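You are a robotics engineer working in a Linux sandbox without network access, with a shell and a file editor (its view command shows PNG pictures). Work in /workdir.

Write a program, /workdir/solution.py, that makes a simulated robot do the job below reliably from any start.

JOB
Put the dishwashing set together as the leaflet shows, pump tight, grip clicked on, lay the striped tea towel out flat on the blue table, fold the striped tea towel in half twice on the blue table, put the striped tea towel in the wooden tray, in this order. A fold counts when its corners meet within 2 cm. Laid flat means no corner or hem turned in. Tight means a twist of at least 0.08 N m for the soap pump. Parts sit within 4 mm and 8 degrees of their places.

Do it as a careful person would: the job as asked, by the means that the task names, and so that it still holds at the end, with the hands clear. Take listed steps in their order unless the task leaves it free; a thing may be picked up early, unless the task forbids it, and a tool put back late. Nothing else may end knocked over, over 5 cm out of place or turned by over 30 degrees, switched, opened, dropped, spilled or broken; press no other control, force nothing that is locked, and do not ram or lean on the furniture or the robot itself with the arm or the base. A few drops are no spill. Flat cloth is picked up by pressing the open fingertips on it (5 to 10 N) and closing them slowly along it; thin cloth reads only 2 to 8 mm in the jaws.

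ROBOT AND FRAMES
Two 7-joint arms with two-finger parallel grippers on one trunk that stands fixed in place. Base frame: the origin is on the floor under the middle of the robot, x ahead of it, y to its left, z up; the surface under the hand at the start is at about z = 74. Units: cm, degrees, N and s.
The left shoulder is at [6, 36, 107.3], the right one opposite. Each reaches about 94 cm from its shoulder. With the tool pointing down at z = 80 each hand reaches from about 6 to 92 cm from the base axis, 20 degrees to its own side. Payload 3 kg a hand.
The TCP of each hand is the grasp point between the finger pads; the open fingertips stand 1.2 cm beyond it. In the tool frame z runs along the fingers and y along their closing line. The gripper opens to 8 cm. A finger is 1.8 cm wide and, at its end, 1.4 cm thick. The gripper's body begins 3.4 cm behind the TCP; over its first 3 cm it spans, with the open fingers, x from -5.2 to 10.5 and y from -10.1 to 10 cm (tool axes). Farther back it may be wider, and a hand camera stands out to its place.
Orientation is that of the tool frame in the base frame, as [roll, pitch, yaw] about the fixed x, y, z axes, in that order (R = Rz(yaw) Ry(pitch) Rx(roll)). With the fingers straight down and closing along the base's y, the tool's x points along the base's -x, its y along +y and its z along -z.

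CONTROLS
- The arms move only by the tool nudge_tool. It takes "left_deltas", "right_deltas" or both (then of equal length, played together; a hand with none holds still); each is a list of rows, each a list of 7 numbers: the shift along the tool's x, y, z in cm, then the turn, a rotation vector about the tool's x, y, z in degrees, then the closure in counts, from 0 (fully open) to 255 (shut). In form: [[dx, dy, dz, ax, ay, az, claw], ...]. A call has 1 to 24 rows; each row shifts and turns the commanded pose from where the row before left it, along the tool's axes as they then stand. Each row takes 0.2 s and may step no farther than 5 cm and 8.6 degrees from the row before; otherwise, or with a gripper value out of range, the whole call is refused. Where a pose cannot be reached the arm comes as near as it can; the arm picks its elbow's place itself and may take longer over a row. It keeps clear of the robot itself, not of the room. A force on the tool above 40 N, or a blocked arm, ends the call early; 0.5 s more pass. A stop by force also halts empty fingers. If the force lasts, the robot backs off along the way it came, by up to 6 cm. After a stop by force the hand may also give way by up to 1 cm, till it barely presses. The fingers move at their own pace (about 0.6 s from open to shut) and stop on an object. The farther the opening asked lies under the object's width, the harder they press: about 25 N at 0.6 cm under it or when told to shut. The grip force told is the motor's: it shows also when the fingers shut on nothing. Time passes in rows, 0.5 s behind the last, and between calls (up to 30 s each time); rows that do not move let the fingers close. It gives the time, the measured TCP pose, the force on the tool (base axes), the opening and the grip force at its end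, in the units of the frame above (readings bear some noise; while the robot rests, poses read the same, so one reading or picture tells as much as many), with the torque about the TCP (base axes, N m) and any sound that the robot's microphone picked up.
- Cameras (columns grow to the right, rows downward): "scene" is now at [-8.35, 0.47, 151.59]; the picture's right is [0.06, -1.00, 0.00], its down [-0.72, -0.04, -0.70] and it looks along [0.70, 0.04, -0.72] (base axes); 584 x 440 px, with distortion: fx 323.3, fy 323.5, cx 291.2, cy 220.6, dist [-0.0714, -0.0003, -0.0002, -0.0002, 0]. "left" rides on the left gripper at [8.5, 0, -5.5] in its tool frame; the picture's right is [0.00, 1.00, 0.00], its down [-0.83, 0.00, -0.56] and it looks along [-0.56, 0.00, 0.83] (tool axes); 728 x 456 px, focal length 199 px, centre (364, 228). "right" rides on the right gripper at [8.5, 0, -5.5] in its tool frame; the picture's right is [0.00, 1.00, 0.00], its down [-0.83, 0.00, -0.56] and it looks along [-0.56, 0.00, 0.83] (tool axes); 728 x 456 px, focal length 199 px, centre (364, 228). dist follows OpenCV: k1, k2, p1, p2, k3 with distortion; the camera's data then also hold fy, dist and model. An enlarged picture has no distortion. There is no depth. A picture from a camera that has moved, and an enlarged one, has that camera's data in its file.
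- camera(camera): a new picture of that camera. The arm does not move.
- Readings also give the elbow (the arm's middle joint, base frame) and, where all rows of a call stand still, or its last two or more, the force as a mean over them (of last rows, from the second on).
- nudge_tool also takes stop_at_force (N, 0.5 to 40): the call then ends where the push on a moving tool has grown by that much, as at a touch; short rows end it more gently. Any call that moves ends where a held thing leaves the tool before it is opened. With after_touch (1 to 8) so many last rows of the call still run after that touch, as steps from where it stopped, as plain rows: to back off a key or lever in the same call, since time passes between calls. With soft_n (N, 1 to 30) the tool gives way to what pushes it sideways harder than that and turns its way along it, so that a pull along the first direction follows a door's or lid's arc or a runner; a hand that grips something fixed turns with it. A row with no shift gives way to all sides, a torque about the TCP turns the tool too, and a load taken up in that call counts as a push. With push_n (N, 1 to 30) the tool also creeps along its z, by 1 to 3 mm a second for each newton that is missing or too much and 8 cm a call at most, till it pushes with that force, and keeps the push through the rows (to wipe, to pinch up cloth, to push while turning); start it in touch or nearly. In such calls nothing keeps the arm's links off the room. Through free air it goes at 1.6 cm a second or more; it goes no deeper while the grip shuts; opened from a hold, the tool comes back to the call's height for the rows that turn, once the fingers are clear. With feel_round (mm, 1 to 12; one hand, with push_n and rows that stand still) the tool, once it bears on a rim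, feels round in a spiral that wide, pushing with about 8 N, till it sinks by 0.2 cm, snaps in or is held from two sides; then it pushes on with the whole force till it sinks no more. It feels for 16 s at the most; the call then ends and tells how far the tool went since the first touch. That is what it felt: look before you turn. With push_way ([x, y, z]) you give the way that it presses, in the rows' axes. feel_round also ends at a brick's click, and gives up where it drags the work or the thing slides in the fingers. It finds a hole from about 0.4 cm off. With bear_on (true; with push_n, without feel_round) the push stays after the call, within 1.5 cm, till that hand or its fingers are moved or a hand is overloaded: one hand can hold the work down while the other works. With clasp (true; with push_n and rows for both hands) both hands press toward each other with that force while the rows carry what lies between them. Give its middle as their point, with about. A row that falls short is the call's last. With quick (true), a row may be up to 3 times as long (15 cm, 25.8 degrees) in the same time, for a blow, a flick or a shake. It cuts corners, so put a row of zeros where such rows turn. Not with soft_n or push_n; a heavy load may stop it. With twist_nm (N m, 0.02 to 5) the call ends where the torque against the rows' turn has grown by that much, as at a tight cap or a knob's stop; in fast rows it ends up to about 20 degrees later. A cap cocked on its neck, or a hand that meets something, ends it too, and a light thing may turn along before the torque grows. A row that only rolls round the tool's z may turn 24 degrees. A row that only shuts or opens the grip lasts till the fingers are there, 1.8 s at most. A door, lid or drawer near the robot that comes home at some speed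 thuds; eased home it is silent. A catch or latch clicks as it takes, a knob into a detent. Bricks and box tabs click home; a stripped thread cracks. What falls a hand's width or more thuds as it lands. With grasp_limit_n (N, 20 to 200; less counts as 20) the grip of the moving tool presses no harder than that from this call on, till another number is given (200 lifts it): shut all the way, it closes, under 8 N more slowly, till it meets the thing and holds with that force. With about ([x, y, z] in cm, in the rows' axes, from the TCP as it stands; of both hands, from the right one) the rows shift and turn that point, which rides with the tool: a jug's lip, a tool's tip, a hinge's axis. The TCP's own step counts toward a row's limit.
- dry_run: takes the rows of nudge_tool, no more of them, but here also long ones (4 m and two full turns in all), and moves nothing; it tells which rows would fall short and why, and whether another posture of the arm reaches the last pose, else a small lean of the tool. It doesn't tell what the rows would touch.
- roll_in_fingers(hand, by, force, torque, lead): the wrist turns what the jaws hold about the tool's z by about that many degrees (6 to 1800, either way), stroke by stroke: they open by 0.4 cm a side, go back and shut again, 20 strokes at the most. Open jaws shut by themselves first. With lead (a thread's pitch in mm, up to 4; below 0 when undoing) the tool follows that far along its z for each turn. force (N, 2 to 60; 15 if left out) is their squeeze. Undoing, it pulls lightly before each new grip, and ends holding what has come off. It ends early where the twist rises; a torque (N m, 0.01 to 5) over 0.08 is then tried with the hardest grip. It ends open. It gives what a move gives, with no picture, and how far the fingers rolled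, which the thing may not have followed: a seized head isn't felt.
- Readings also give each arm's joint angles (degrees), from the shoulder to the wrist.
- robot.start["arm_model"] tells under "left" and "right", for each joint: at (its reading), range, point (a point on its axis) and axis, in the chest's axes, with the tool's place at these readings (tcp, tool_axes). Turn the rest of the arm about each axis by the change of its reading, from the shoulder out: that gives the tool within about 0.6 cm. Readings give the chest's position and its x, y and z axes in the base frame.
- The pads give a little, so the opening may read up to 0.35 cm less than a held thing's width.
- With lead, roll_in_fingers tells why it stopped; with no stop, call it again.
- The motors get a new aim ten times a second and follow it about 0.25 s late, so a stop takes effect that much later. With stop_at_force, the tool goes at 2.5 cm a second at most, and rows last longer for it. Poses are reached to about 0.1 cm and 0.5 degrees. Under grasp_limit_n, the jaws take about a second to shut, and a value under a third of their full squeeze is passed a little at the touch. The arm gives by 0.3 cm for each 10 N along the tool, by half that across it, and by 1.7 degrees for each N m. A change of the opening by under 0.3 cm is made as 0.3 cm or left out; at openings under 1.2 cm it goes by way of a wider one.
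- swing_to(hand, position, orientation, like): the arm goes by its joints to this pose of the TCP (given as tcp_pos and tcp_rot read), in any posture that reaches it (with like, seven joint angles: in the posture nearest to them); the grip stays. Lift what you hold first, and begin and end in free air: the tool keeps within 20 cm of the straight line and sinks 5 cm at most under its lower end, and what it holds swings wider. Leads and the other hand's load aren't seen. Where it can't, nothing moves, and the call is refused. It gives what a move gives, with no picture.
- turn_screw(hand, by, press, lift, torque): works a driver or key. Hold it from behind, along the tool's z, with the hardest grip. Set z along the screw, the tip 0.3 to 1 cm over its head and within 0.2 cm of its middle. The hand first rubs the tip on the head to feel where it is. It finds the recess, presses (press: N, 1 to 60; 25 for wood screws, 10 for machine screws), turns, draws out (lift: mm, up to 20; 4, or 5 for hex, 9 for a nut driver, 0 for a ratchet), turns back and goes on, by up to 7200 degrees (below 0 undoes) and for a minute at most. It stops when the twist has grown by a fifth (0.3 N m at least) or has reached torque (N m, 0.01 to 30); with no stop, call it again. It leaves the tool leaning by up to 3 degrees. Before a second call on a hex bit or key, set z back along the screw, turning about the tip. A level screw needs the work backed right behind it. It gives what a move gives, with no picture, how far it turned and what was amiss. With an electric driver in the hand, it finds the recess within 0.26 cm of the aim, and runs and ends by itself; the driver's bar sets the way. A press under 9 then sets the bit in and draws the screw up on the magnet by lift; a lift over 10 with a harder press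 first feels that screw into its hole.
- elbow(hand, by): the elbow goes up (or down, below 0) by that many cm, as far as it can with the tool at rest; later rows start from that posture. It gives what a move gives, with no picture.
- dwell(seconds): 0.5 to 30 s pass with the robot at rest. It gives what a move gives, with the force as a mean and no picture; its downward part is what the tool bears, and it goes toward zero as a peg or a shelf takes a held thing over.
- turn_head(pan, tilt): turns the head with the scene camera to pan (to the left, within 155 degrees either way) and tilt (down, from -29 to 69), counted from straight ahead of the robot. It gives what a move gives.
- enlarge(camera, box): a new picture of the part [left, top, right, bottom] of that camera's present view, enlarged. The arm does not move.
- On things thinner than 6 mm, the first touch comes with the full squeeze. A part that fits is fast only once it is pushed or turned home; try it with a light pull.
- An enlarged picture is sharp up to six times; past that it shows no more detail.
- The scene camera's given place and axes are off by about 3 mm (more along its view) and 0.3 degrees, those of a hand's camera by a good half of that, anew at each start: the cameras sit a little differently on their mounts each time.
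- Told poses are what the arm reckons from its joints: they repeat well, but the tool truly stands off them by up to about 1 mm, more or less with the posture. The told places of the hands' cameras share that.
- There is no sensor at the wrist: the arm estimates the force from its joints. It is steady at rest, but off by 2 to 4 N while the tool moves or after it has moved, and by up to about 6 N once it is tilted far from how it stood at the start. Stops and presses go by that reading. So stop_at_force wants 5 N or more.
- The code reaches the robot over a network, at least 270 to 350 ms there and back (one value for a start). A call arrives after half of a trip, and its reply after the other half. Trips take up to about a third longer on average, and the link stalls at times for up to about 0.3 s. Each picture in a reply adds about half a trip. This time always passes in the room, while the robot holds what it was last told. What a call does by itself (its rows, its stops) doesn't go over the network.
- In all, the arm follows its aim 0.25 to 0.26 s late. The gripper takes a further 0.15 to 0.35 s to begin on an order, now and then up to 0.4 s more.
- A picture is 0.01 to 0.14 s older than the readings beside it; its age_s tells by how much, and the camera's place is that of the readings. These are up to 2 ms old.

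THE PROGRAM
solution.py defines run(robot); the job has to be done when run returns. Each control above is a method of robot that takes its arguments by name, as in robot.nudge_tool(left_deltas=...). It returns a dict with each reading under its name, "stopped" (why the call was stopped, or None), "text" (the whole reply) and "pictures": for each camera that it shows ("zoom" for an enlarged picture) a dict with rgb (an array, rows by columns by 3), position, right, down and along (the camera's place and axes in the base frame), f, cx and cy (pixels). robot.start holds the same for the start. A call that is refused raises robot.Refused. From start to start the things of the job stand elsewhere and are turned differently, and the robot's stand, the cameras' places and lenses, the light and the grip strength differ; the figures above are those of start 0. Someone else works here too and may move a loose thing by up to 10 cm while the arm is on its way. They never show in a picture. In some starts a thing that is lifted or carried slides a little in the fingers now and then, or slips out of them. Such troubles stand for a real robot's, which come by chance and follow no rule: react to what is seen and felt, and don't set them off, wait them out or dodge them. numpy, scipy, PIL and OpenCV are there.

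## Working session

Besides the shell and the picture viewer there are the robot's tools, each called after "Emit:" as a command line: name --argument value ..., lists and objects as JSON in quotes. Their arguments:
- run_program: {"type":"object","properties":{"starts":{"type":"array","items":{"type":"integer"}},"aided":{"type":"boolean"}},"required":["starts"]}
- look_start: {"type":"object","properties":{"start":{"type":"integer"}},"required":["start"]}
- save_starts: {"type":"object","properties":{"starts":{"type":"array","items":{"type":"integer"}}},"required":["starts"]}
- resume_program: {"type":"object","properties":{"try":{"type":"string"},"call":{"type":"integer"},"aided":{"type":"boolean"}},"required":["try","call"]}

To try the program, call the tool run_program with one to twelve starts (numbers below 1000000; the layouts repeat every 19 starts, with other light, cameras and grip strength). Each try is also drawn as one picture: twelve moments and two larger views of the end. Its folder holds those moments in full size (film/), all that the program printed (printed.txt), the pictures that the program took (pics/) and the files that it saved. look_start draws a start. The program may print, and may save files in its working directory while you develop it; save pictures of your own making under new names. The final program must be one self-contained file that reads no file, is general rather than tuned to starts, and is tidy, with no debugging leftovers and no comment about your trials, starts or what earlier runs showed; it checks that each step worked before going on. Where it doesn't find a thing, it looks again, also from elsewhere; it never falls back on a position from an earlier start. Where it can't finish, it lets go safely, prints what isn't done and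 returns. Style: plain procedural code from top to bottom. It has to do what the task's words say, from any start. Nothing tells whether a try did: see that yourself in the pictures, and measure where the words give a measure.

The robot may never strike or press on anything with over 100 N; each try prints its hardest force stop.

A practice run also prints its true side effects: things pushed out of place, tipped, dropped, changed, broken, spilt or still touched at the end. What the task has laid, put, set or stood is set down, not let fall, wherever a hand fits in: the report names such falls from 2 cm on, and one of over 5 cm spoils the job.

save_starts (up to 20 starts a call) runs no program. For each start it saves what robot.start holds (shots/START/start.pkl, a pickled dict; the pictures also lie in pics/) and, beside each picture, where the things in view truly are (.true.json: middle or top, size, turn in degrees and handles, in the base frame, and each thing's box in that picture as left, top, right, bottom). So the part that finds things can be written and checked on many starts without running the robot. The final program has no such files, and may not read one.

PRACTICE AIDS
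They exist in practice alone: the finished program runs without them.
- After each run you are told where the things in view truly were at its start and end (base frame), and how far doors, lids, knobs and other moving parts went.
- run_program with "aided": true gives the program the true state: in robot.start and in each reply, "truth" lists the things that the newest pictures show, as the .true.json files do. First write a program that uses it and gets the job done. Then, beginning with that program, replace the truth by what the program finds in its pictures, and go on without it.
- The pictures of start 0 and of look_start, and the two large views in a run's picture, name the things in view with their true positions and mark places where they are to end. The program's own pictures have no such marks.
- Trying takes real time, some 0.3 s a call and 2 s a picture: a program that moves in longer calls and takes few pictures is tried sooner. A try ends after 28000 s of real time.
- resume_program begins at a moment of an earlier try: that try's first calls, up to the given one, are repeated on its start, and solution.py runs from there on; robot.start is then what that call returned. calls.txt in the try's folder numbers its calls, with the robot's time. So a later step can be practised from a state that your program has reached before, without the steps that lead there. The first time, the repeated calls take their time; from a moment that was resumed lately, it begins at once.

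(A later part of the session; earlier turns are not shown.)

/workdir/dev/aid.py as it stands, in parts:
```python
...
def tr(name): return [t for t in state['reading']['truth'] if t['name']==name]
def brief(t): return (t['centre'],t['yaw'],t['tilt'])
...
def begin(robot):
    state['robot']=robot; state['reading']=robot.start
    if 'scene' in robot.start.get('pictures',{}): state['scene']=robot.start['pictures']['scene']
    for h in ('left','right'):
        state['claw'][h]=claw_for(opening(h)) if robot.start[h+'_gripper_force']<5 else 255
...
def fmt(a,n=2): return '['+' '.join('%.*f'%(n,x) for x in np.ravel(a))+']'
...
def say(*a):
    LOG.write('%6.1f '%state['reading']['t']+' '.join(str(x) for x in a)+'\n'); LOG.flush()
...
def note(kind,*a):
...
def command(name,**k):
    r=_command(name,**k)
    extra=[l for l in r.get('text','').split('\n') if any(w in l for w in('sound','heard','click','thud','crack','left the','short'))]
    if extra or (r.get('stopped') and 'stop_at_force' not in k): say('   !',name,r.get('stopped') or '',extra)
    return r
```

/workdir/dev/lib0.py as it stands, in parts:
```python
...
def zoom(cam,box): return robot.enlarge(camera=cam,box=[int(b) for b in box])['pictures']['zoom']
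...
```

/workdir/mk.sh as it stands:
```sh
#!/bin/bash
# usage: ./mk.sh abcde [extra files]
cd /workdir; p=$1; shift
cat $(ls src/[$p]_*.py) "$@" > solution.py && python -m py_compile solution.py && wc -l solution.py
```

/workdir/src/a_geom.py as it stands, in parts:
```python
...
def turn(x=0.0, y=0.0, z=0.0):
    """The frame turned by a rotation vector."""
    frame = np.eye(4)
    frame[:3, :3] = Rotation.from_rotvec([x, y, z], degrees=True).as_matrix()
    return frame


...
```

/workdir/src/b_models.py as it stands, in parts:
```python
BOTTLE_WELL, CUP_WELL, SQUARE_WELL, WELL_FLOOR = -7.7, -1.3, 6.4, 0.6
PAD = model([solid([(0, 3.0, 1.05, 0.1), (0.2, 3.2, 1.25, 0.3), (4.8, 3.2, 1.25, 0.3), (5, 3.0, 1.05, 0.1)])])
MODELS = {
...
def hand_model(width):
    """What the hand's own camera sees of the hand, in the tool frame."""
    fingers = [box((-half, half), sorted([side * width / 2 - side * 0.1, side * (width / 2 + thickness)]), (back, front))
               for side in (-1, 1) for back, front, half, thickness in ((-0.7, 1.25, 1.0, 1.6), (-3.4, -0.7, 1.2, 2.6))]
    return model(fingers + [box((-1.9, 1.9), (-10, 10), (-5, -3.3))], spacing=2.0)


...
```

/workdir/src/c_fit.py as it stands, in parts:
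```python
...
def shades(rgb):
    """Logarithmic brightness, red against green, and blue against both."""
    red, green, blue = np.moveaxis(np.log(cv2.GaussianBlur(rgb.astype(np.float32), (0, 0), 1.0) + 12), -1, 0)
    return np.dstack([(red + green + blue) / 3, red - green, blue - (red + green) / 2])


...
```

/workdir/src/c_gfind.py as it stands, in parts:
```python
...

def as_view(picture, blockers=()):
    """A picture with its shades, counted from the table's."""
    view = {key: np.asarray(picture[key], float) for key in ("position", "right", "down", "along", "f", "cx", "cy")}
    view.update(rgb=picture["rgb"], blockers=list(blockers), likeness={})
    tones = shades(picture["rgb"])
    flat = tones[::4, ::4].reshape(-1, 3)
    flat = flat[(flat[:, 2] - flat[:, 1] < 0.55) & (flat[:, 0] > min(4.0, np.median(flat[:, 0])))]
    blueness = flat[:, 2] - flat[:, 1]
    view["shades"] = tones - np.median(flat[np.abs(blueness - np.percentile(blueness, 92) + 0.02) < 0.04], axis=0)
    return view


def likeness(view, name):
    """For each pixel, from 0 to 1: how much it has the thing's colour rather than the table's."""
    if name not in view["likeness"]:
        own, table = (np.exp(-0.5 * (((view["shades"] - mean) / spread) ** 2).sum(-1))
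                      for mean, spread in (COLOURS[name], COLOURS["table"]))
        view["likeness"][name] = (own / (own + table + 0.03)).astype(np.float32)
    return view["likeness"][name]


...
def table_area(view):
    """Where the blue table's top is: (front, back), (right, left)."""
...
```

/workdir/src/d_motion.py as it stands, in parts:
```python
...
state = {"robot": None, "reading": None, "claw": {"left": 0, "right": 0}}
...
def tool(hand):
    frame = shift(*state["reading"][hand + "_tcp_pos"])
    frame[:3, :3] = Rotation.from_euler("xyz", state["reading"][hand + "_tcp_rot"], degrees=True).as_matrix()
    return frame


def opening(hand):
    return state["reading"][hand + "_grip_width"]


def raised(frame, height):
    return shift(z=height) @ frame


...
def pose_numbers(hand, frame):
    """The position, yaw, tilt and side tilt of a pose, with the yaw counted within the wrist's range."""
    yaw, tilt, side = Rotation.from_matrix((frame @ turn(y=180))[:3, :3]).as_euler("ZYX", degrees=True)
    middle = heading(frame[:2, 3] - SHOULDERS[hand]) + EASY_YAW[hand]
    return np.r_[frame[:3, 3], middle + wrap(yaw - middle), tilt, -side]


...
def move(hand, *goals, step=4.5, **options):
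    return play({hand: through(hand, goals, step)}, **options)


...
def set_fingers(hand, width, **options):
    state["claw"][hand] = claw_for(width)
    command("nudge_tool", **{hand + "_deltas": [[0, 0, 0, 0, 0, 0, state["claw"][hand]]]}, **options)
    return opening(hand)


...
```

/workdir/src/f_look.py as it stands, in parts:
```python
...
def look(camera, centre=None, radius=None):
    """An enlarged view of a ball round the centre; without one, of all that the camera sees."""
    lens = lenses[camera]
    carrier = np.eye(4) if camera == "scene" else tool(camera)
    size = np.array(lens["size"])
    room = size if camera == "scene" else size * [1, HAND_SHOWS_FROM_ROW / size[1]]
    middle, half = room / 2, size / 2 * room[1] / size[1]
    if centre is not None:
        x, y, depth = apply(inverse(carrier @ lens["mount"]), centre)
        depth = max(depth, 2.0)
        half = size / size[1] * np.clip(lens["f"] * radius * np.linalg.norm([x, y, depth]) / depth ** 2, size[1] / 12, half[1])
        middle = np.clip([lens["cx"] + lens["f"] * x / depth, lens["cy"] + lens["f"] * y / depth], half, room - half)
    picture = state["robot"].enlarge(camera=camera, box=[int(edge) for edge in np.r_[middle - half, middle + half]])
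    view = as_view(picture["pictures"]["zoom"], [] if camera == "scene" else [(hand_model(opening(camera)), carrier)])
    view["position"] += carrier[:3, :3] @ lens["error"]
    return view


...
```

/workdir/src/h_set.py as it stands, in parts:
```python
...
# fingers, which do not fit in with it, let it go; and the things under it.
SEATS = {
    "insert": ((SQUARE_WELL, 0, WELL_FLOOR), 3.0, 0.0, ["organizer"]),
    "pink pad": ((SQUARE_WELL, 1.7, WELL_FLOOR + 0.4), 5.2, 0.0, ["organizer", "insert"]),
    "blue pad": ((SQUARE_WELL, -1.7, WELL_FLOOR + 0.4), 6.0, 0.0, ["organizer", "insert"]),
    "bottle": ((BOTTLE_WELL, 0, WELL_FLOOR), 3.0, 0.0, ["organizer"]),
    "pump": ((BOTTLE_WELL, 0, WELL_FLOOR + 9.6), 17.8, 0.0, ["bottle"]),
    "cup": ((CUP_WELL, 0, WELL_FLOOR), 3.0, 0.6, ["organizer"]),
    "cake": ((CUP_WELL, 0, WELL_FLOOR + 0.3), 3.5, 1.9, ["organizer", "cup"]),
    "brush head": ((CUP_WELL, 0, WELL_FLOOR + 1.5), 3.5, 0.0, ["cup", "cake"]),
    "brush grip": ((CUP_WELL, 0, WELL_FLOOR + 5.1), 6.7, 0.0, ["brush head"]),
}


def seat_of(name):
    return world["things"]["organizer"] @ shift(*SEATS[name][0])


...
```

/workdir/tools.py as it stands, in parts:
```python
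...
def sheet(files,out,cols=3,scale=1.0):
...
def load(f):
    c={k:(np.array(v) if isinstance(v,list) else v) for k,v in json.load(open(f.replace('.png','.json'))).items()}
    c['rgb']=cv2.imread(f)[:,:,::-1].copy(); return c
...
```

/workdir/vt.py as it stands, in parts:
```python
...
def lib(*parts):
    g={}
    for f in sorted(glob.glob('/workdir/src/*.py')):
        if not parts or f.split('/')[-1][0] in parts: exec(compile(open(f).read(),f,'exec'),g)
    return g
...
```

```bash
cd /workdir
cat > /tmp/t11.py <<'EOF'
import sys; sys.path.insert(0,'/workdir')
from vt import *
g=lib('a','b','c'); globals().update(g)
f=sorted(glob.glob('/workdir/runs/010_start2/pics/*zoom.png'))[0]
v=as_view(tools.load(f)); print(table_area(v),(shades(v['rgb'])-v['shades'])[0,0])
t=shades(v['rgb']); b=t[...,2]-t[...,1]
ims=[v['rgb'][:,:,::-1],np.dstack([np.clip(b*600,0,255).astype(np.uint8)]*3),np.dstack([(255*likeness(v,'table')).astype(np.uint8)]*3)]
for s in (5,17): ims.append(cv2.imread(sorted(glob.glob(f'/workdir/runs/010_start{s}/pics/*zoom.png'))[-1]))
tools.sheet(ims,'/workdir/v.png',3)
EOF
rm -f v.png; python /tmp/t11.py
```

```text
((np.float64(39.77332683809533), np.float64(99.77332683809533)), (np.float64(-1.2025931245681747), np.float64(118.79740687543182))) [ 4.702772   -0.13146758  0.07335424]
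```

View /workdir/v.png

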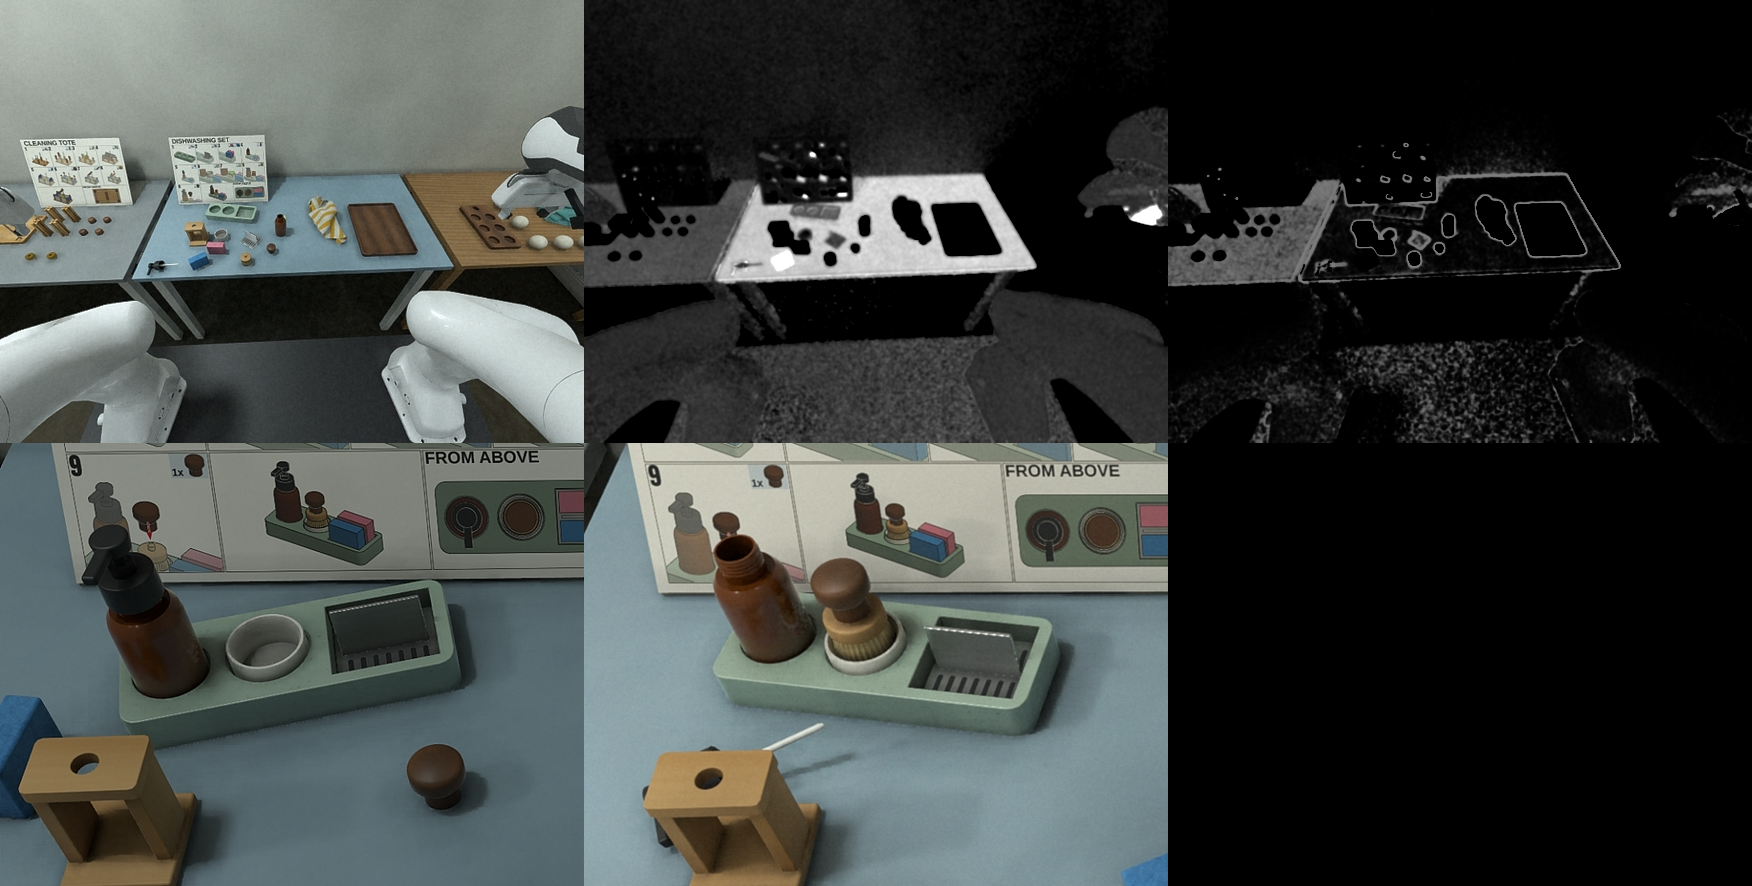

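```bash
cd /workdir && python - <<'EOF'
s=open('src/c_gfind.py').read()
i=s.index('def as_view'); j=s.index('def likeness')
s=s[:i]+'''def as_view(picture, blockers=(), table_blueness=None):
    """A picture with its shades, counted from the table's. In a wide view the table is the bluest large patch."""
    view = {key: np.array(picture[key], float) for key in ("position", "right", "down", "along", "f", "cx", "cy")}
    tones = shades(picture["rgb"])
    flat = tones[::3, ::3].reshape(-1, 3)
    flat = flat[(flat[:, 2] - flat[:, 1] < 0.55) & (flat[:, 0] >= min(4.0, np.median(flat[:, 0])))]
    blueness = flat[:, 2] - flat[:, 1]
    if table_blueness is None:
        table_blueness = np.percentile(blueness, 97) - 0.02
    misfit = np.abs(blueness - table_blueness)
    table = np.median(flat[misfit < max(0.04, np.percentile(misfit, 1))], axis=0)
    view.update(rgb=picture["rgb"], shades=tones - table, table_blueness=table[2] - table[1],
                blockers=list(blockers), likeness={})
    return view


'''+s[j:]
open('src/c_gfind.py','w').write(s)
s=open('src/f_look.py').read()
s=s.replace('''    view = as_view(picture["pictures"]["zoom"], [] if camera == "scene" else [(hand_model(opening(camera)), carrier)])
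''','''    blockers = [] if camera == "scene" else [(hand_model(opening(camera)), carrier)]
    view = as_view(picture["pictures"]["zoom"], blockers, lens.get("table_blueness"))
    lens.setdefault("table_blueness", view["table_blueness"])
''')
open('src/f_look.py','w').write(s)
s=open('src/b_models.py').read()
s=s.replace('6.4, 0.6\n','6.4, 1.0\n'); open('src/b_models.py','w').write(s)
s=open('src/h_set.py').read()
i=s.index('SEATS = {'); j=s.index('def seat_of')
s=s[:i]+'''SEATS = {
    "insert": ((SQUARE_WELL, 0, WELL_FLOOR), 3.0, 0.0, ["organizer"]),
    "pink pad": ((SQUARE_WELL, 1.7, WELL_FLOOR + 0.4), 5.6, 0.0, ["organizer", "insert"]),
    "blue pad": ((SQUARE_WELL, -1.7, WELL_FLOOR + 0.4), 6.4, 0.0, ["organizer", "insert"]),
    "bottle": ((BOTTLE_WELL, 0, WELL_FLOOR), 3.0, 0.0, ["organizer"]),
    "pump": ((BOTTLE_WELL, 0, WELL_FLOOR + 9.0), 18.2, 0.2, ["bottle"]),
    "cup": ((CUP_WELL, 0, WELL_FLOOR), 3.0, 0.25, ["organizer"]),
    "cake": ((CUP_WELL, 0, WELL_FLOOR + 0.4), 3.9, 1.8, ["organizer", "cup"]),
    "brush head": ((CUP_WELL, 0, WELL_FLOOR + 1.6), 3.9, 0.0, ["cup", "cake"]),
    "brush grip": ((CUP_WELL, 0, WELL_FLOOR + 5.2), 7.2, 0.0, ["brush head"]),
}


'''+s[j:]
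open('src/h_set.py','w').write(s)
EOF
grep -n "" runs/010_start5/calls.txt | awk 'NR>=78 && NR<=92' | cut -c1-200
cat > dev/e7.py <<'EOF'
def run(robot):
    begin(robot); state['claw']['left']=255
    def rep(tag):
        r=state['reading']; p=tr('soap pump'); b=tr('amber soap bottle')
        say(tag,fmt(pose_numbers('left',tool('left'))),'F',r['left_contact_force'],'T',r['left_ft_torque'],'w',opening('left'),[brief(t) for t in p+b],r['stopped'] or '',[l for l in r['text'].split('\n') if 'allow' in l])
    rep('start')
    command('nudge_tool',left_deltas=[[0,0,0,0,0,0,255]]*3,push_n=10); rep('push')
    for stroke in range(4):
        for k in range(3):
            r=command('nudge_tool',left_deltas=[[0,0,0,0,0,7.5,255]]*8,push_n=10,twist_nm=.25); rep('turn')
            if r['stopped']: break
        if r['stopped']: break
        set_fingers('left',5.2); T=tool('left'); rep('open'); move('left',raised(T,5)); move('left',raised(T,5)@turn(z=-180)); move('left',T@turn(z=-180)); set_fingers('left',0); rep('regrip')
    say(r['text'])
    for k in range(2):
        r=command('nudge_tool',left_deltas=[[0,0,0,0,0,2,255]]*8,push_n=20,twist_nm=.3); rep('more')
    set_fingers('left',5.2); move('left',raised(tool('left'),7)); rep('end')
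EOF
./mk.sh a-h dev/aid.py dev/e7.py
```

```text
78:78 158.7 s nudge_tool
79:79 159.0 s enlarge
80:80 160.7 s nudge_tool
81:81 161.9 s nudge_tool
82:82 167.6 s nudge_tool
83:83 170.0 s nudge_tool
84:84 171.4 s nudge_tool
85:85 172.8 s nudge_tool
86:86 174.1 s nudge_tool
87:87 174.4 s enlarge
88:88 175.6 s nudge_tool
89:89 176.5 s dry_run
90:90 176.8 s dry_run
91:91 179.3 s nudge_tool
92:92 179.7 s enlarge
1098 solution.py
```

Emit:
resume_program --try "010_start5" --call 83 --aided true

```text
start 5: the program ran to its end; ended at 222 s after 37 calls; force stops 0; side effects: none; picture: runs/011_start5/film.png
truly, at the start (base frame, cm): stoneware organizer middle [61.5, 32.1, 75.5], turned -76.0 degrees; drain insert middle [60.1, 5.3, 76.3], turned 55.0 degrees; scouring pad middle [52.7, 47.8, 76.5], turned -7.0 degrees; scouring pad middle [36.2, 34.3, 76.5], turned 120.0 degrees; amber soap bottle middle [47.6, 30.0, 79.1], turned -81.0 degrees; brush cup middle [45.3, 54.6, 75.4], turned -76.0 degrees; dish soap cake middle [49.4, 11.0, 74.6], turned 120.0 degrees; pot brush head middle [39.0, 2.0, 76.3], turned 55.0 degrees; soap pump middle [46.2, 39.8, 81.5], turned -89.0 degrees; pot brush grip middle [50.8, 20.6, 75.8], turned -172.0 degrees; striped tea towel middle [56.4, -10.0, 76.6], its own corners [[58.9, -8.7, 74.4], [70.2, -6.3, 75.8], [55.7, -4.3, 76.8], [48.8, -19.1, 74.1]], 17% lying open; blue table top [59.9, 0.0, 74.0], turned -90.0 degrees; tray top [50.0, -37.0, 74.5], turned -90.0 degrees; pump stand middle [47.1, 39.8, 78.2], turned -89.0 degrees; leaflet middle [80.2, 28.7, 87.3], turned -90.0 degrees
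truly, at the end (base frame, cm): stoneware organizer middle [61.5, 32.1, 75.5], turned -76.0 degrees; drain insert middle [63.0, 25.9, 77.3], turned 104.0 degrees; scouring pad middle [52.6, 47.8, 76.5], turned -7.0 degrees; scouring pad middle [36.2, 34.3, 76.5], turned 120.0 degrees; amber soap bottle middle [59.7, 39.6, 80.1], turned -79.0 degrees; brush cup middle [45.3, 54.6, 75.4], turned -76.0 degrees; dish soap cake middle [49.4, 11.0, 74.6], turned 120.0 degrees; pot brush head middle [39.0, 2.0, 76.3], turned 55.0 degrees; soap pump middle [60.6, 39.5, 82.9], turned 86.0 degrees; pot brush grip middle [50.8, 20.6, 75.8], turned -172.0 degrees; striped tea towel middle [56.4, -10.0, 76.6], its own corners [[58.9, -8.7, 74.4], [70.2, -6.3, 75.8], [55.7, -4.3, 76.8], [48.8, -19.1, 74.1]], 17% lying open; blue table top [59.9, 0.0, 74.0], turned -90.0 degrees; tray top [50.0, -37.0, 74.5], turned -90.0 degrees; pump stand middle [47.1, 39.8, 78.2], turned -89.0 degrees; leaflet middle [80.2, 28.7, 87.3], turned -90.0 degrees
```

```bash
cd /workdir && cut -c1-260 runs/011_start5/log.txt | grep -v "^right\|^chest"
```

```text
 170.0 start [59.63 39.48 86.17 -46.00 -0.00 -0.10] F [-0.7, -0.5, 0.7] T [0.08, -0.07, 0.11] w 3.48 [([58.7, 39.6, 83.2], -95.0, 0), ([59.6, 39.5, 80.1], -77.0, 0)]  ["left joints allow a turn about the tool's z of: [200.0, -210.0]"]
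 171.4 push [59.65 39.46 86.01 -46.00 -0.10 -0.10] F [-1.7, 0.4, 9.4] T [-0.04, -0.1, 0.1] w 3.48 [([58.7, 39.6, 83.0], -95.0, 0), ([59.6, 39.5, 80.1], -77.0, 0)]  ["left joints allow a turn about the tool's z of: [200.0, -210.0]"]
 173.8 turn [59.64 39.47 85.96 -106.00 0.40 -0.10] F [-0.3, -0.6, 11.1] T [-0.04, 0.26, -0.01] w 3.48 [([59.3, 40.4, 83.0], -155.0, 0), ([59.7, 39.5, 80.1], -78.0, 0)]  ["left joints allow a turn about the tool's z of: [140.0, -270.0]"]
 176.3 turn [59.66 39.52 85.89 -166.00 0.30 -0.00] F [-0.9, -1.1, 9.1] T [0.06, 0.17, 0.08] w 3.48 [([60.2, 40.3, 82.9], 146.0, 0), ([59.7, 39.6, 80.1], -78.0, 0)]  ["left joints allow a turn about the tool's z of: [80.0, -330.0]"]
 178.7 turn [59.66 39.51 85.85 134.10 -0.20 0.20] F [-3.1, -0.3, 10.1] T [-0.14, 0.1, -0.07] w 3.48 [([60.6, 39.4, 82.9], 86.0, 0), ([59.7, 39.5, 80.1], -79.0, 0)]  ["left joints allow a turn about the tool's z of: [20.0, -360.0]"]
 181.0 open [59.64 39.52 85.86 134.10 -0.20 0.10] F [-1.5, -1.0, 0.0] T [0.04, 0.03, -0.02] w 5.18 [([60.6, 39.5, 82.9], 86.0, 0), ([59.7, 39.6, 80.1], -79.0, 0)]  ["left joints allow a turn about the tool's z of: [20.0, -360.0]"]
 184.2    ! nudge_tool  ['left hand out of reach, approached as far as the arm can: row 4 (row 4: joint 7 at its end (1 is at the shoulder); short by 0.0 cm and 6.0 degrees)']
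 185.4    ! nudge_tool  ['left hand out of reach, approached as far as the arm can: row 1 (row 1: joint 2, 7 at its end (1 is at the shoulder); short by 0.2 cm and 7.0 degrees)']
 187.1 regrip [59.54 39.44 90.49 107.90 0.00 0.10] F [-0.2, 0.1, -0.2] T [-0.04, 0.09, -0.09] w 0.0 [([60.6, 39.5, 82.9], 86.0, 0), ([59.7, 39.6, 80.1], -79.0, 0)]  ["left joints allow a turn about the tool's z of: [0.0, -320.0]"]
 188.1    ! nudge_tool  ['left hand out of reach, approached as far as the arm can: row 1 (row 1: joint 2, 7 at its end (1 is at the shoulder); short by 0.0 cm and 7.0 degrees)']
 188.1 turn [59.54 39.44 90.49 107.90 0.00 0.10] F [-0.3, -0.1, 0.0] T [-0.02, 0.08, -0.09] w 0.0 [([60.6, 39.5, 82.9], 86.0, 0), ([59.7, 39.6, 80.1], -79.0, 0)]  ["left joints allow a turn about the tool's z of: [0.0, -320.0]"]
 189.1    ! nudge_tool  ['left hand out of reach, approached as far as the arm can: row 1 (row 1: joint 2, 7 at its end (1 is at the shoulder); short by 0.0 cm and 7.0 degrees)']
 189.1 turn [59.44 39.24 90.50 107.90 0.00 0.10] F [-0.4, 1.1, 0.0] T [-0.08, 0.12, -0.07] w 0.0 [([60.6, 39.5, 82.9], 86.0, 0), ([59.7, 39.6, 80.1], -79.0, 0)]  ["left joints allow a turn about the tool's z of: [0.0, -320.0]"]
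 190.1    ! nudge_tool  ['left hand out of reach, approached as far as the arm can: row 1 (row 1: joint 2, 7 at its end (1 is at the shoulder); short by 0.0 cm and 8.0 degrees)']
 190.1 turn [59.45 39.25 90.50 107.90 0.00 0.10] F [-0.4, 1.1, 0.0] T [-0.08, 0.12, -0.07] w 0.0 [([60.6, 39.5, 82.9], 86.0, 0), ([59.7, 39.6, 80.1], -79.0, 0)]  ["left joints allow a turn about the tool's z of: [0.0, -320.0]"]
 191.8 open [59.45 39.25 90.50 107.90 0.00 0.10] F [-0.3, 1.1, 0.1] T [-0.08, 0.14, -0.07] w 5.19 [([60.6, 39.5, 82.9], 86.0, 0), ([59.7, 39.6, 80.1], -79.0, 0)]  ["left joints allow a turn about the tool's z of: [0.0, -320.0]"]
 194.0    ! nudge_tool  ['left hand out of reach, approached as far as the arm can: row 1 (row 1: joint 2, 7 at its end (1 is at the shoulder); short by 0.1 cm and 8.0 degrees)']
 195.1    ! nudge_tool  ['left hand out of reach, approached as far as the arm can: row 1 (row 1: joint 2, 7 at its end (1 is at the shoulder); short by 0.2 cm and 8.0 degrees)']
 196.7 regrip [59.33 39.02 95.47 106.90 -0.00 0.10] F [-0.2, 0.6, -1.0] T [-0.05, -0.04, 0.05] w 0.0 [([60.6, 39.5, 82.9], 86.0, 0), ([59.7, 39.6, 80.1], -79.0, 0)]  ["left joints allow a turn about the tool's z of: [0.0, -320.0]"]
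 197.8    ! nudge_tool  ['left hand out of reach, approached as far as the arm can: row 1 (row 1: joint 2, 7 at its end (1 is at the shoulder); short by 0.0 cm and 7.0 degrees)']
 197.8 turn [59.33 39.02 95.47 106.90 -0.00 0.10] F [-0.2, 0.8, -0.9] T [-0.05, -0.04, 0.05] w 0.0 [([60.6, 39.5, 82.9], 86.0, 0), ([59.7, 39.6, 80.1], -79.0, 0)]  ["left joints allow a turn about the tool's z of: [0.0, -320.0]"]
 198.8    ! nudge_tool  ['left hand out of reach, approached as far as the arm can: row 1 (row 1: joint 2, 7 at its end (1 is at the shoulder); short by 0.0 cm and 7.0 degrees)']
 198.8 turn [59.20 38.79 95.47 106.90 -0.50 0.30] F [0.4, 0.5, -0.5] T [0.03, 0.03, 0.06] w 0.0 [([60.6, 39.5, 82.9], 86.0, 0), ([59.7, 39.6, 80.1], -79.0, 0)]  ["left joints allow a turn about the tool's z of: [0.0, -320.0]"]
 199.8    ! nudge_tool  ['left hand out of reach, approached as far as the arm can: row 1 (row 1: joint 2, 7 at its end (1 is at the shoulder); short by 0.0 cm and 8.0 degrees)']
 199.8 turn [59.20 38.79 95.46 106.90 -0.40 0.30] F [0.4, 0.7, -0.7] T [0.01, 0.03, 0.06] w 0.0 [([60.6, 39.5, 82.9], 86.0, 0), ([59.7, 39.6, 80.1], -79.0, 0)]  ["left joints allow a turn about the tool's z of: [0.0, -320.0]"]
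 201.2 open [59.20 38.79 95.46 106.50 -0.40 0.30] F [1.2, 0.8, -0.9] T [-0.01, 0.16, 0.07] w 5.22 [([60.6, 39.5, 82.9], 86.0, 0), ([59.7, 39.6, 80.1], -79.0, 0)]  ["left joints allow a turn about the tool's z of: [0.0, -320.0]"]
 203.5    ! nudge_tool  ['left hand out of reach, approached as far as the arm can: row 1 (row 1: joint 2, 7 at its end (1 is at the shoulder); short by 0.0 cm and 8.0 degrees)']
 204.6    ! nudge_tool  ['left hand out of reach, approached as far as the arm can: row 1 (row 1: joint 2, 7 at its end (1 is at the shoulder); short by 0.2 cm and 8.0 degrees)']
 206.2 regrip [59.19 38.85 100.44 106.00 -0.30 0.30] F [-0.6, -1.0, -1.1] T [0.1, 0.06, -0.1] w 0.0 [([60.6, 39.5, 82.9], 86.0, 0), ([59.7, 39.6, 80.1], -79.0, 0)]  ["left joints allow a turn about the tool's z of: [0.0, -330.0]"]
 207.2    ! nudge_tool  ['left hand out of reach, approached as far as the arm can: row 1 (row 1: joint 2, 7 at its end (1 is at the shoulder); short by 0.0 cm and 7.0 degrees)']
 207.2 turn [59.19 38.85 100.44 106.00 -0.30 0.30] F [-0.5, -1.1, -1.1] T [0.12, 0.06, -0.1] w 0.0 [([60.6, 39.5, 82.9], 86.0, 0), ([59.7, 39.6, 80.1], -79.0, 0)]  ["left joints allow a turn about the tool's z of: [0.0, -330.0]"]
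 208.3    ! nudge_tool  ['left hand out of reach, approached as far as the arm can: row 1 (row 1: joint 2, 7 at its end (1 is at the shoulder); short by 0.0 cm and 7.0 degrees)']
 208.3 turn [59.11 38.69 100.41 106.00 -0.30 0.30] F [-0.3, 0.1, -0.8] T [0.03, 0.08, 0.03] w 0.0 [([60.6, 39.5, 82.9], 86.0, 0), ([59.7, 39.6, 80.1], -79.0, 0)]  ["left joints allow a turn about the tool's z of: [0.0, -330.0]"]
 209.3    ! nudge_tool  ['left hand out of reach, approached as far as the arm can: row 1 (row 1: joint 2, 7 at its end (1 is at the shoulder); short by 0.0 cm and 8.0 degrees)']
 209.3 turn [59.12 38.70 100.40 106.00 -0.30 0.30] F [-0.1, 0.2, -0.9] T [0.01, 0.09, 0.04] w 0.0 [([60.6, 39.5, 82.9], 86.0, 0), ([59.7, 39.6, 80.1], -79.0, 0)]  ["left joints allow a turn about the tool's z of: [0.0, -330.0]"]
 211.0 open [59.11 38.70 100.40 106.00 -0.30 0.30] F [-0.2, 0.0, -0.8] T [0.03, 0.09, 0.04] w 5.19 [([60.6, 39.5, 82.9], 86.0, 0), ([59.7, 39.6, 80.1], -79.0, 0)]  ["left joints allow a turn about the tool's z of: [0.0, -330.0]"]
 213.3    ! nudge_tool  ['left hand out of reach, approached as far as the arm can: row 1 (row 1: joint 2, 7 at its end (1 is at the shoulder); short by 0.1 cm and 7.0 degrees)']
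 214.3    ! nudge_tool  ['left hand out of reach, approached as far as the arm can: row 1 (row 1: joint 2, 7 at its end (1 is at the shoulder); short by 0.2 cm and 8.0 degrees)']
 216.2 regrip [59.01 38.55 105.36 105.00 -0.30 0.30] F [0.4, 0.5, -1.1] T [-0.09, 0.11, -0.03] w 0.0 [([60.6, 39.5, 82.9], 86.0, 0), ([59.7, 39.6, 80.1], -79.0, 0)]  ["left joints allow a turn about the tool's z of: [0.0, -330.0]"]
 216.2 t: 209.3
left_tcp_pos: [59.12, 38.7, 100.4]
left_tcp_rot: [-179.7, 0.3, -74.0]
left_contact_force: [-0.1, 0.2, -0.9]
left_ft_torque: [0.01, 0.09, 0.04]
left_grip_width: 0.0
left_gripper_force: 23.3
left_joint angles: [-73.3, 98.9, 112.0, 120.0, -87.2, 113.5, -208.5]
left_elbow: [22.39, 64.22, 105.51]
left hand out of reach, approached as far as the arm can: row 1 (row 1: joint 2, 7 at its end (1 is at the shoulder); short by 0.0 cm and 8.0 degrees)
left joints allow a turn about the tool's z of: [0.0, -330.0]
head pan, tilt: [-0.9, 50.6]
 217.2    ! nudge_tool  ['left hand out of reach, approached as far as the arm can: row 1 (row 1: joint 2, 7 at its end (1 is at the shoulder); short by 0.0 cm and 2.0 degrees)']
 217.2 more [59.00 38.43 105.29 105.00 -0.30 0.30] F [-0.5, 1.3, -0.4] T [-0.2, 0.08, 0.01] w 0.0 [([60.6, 39.5, 82.9], 86.0, 0), ([59.7, 39.6, 80.1], -79.0, 0)]  ["left joints allow a turn about the tool's z of: [0.0, -330.0]"]
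 218.3    ! nudge_tool  ['left hand out of reach, approached as far as the arm can: row 1 (row 1: joint 2, 7 at its end (1 is at the shoulder); short by 0.0 cm and 2.0 degrees)']
 218.3 more [58.89 38.34 105.28 104.50 -0.30 0.30] F [0.6, 0.9, -0.4] T [-0.09, 0.23, -0.04] w 0.0 [([60.6, 39.5, 82.9], 86.0, 0), ([59.7, 39.6, 80.1], -79.0, 0)]  ["left joints allow a turn about the tool's z of: [0.0, -330.0]"]
 221.3 end [58.98 38.45 112.24 104.50 -0.20 0.30] F [-0.4, 0.1, -0.8] T [-0.01, 0.02, -0.06] w 5.2 [([60.6, 39.5, 82.9], 86.0, 0), ([59.7, 39.6, 80.1], -79.0, 0)]  ["left joints allow a turn about the tool's z of: [0.0, -360.0]"]
```

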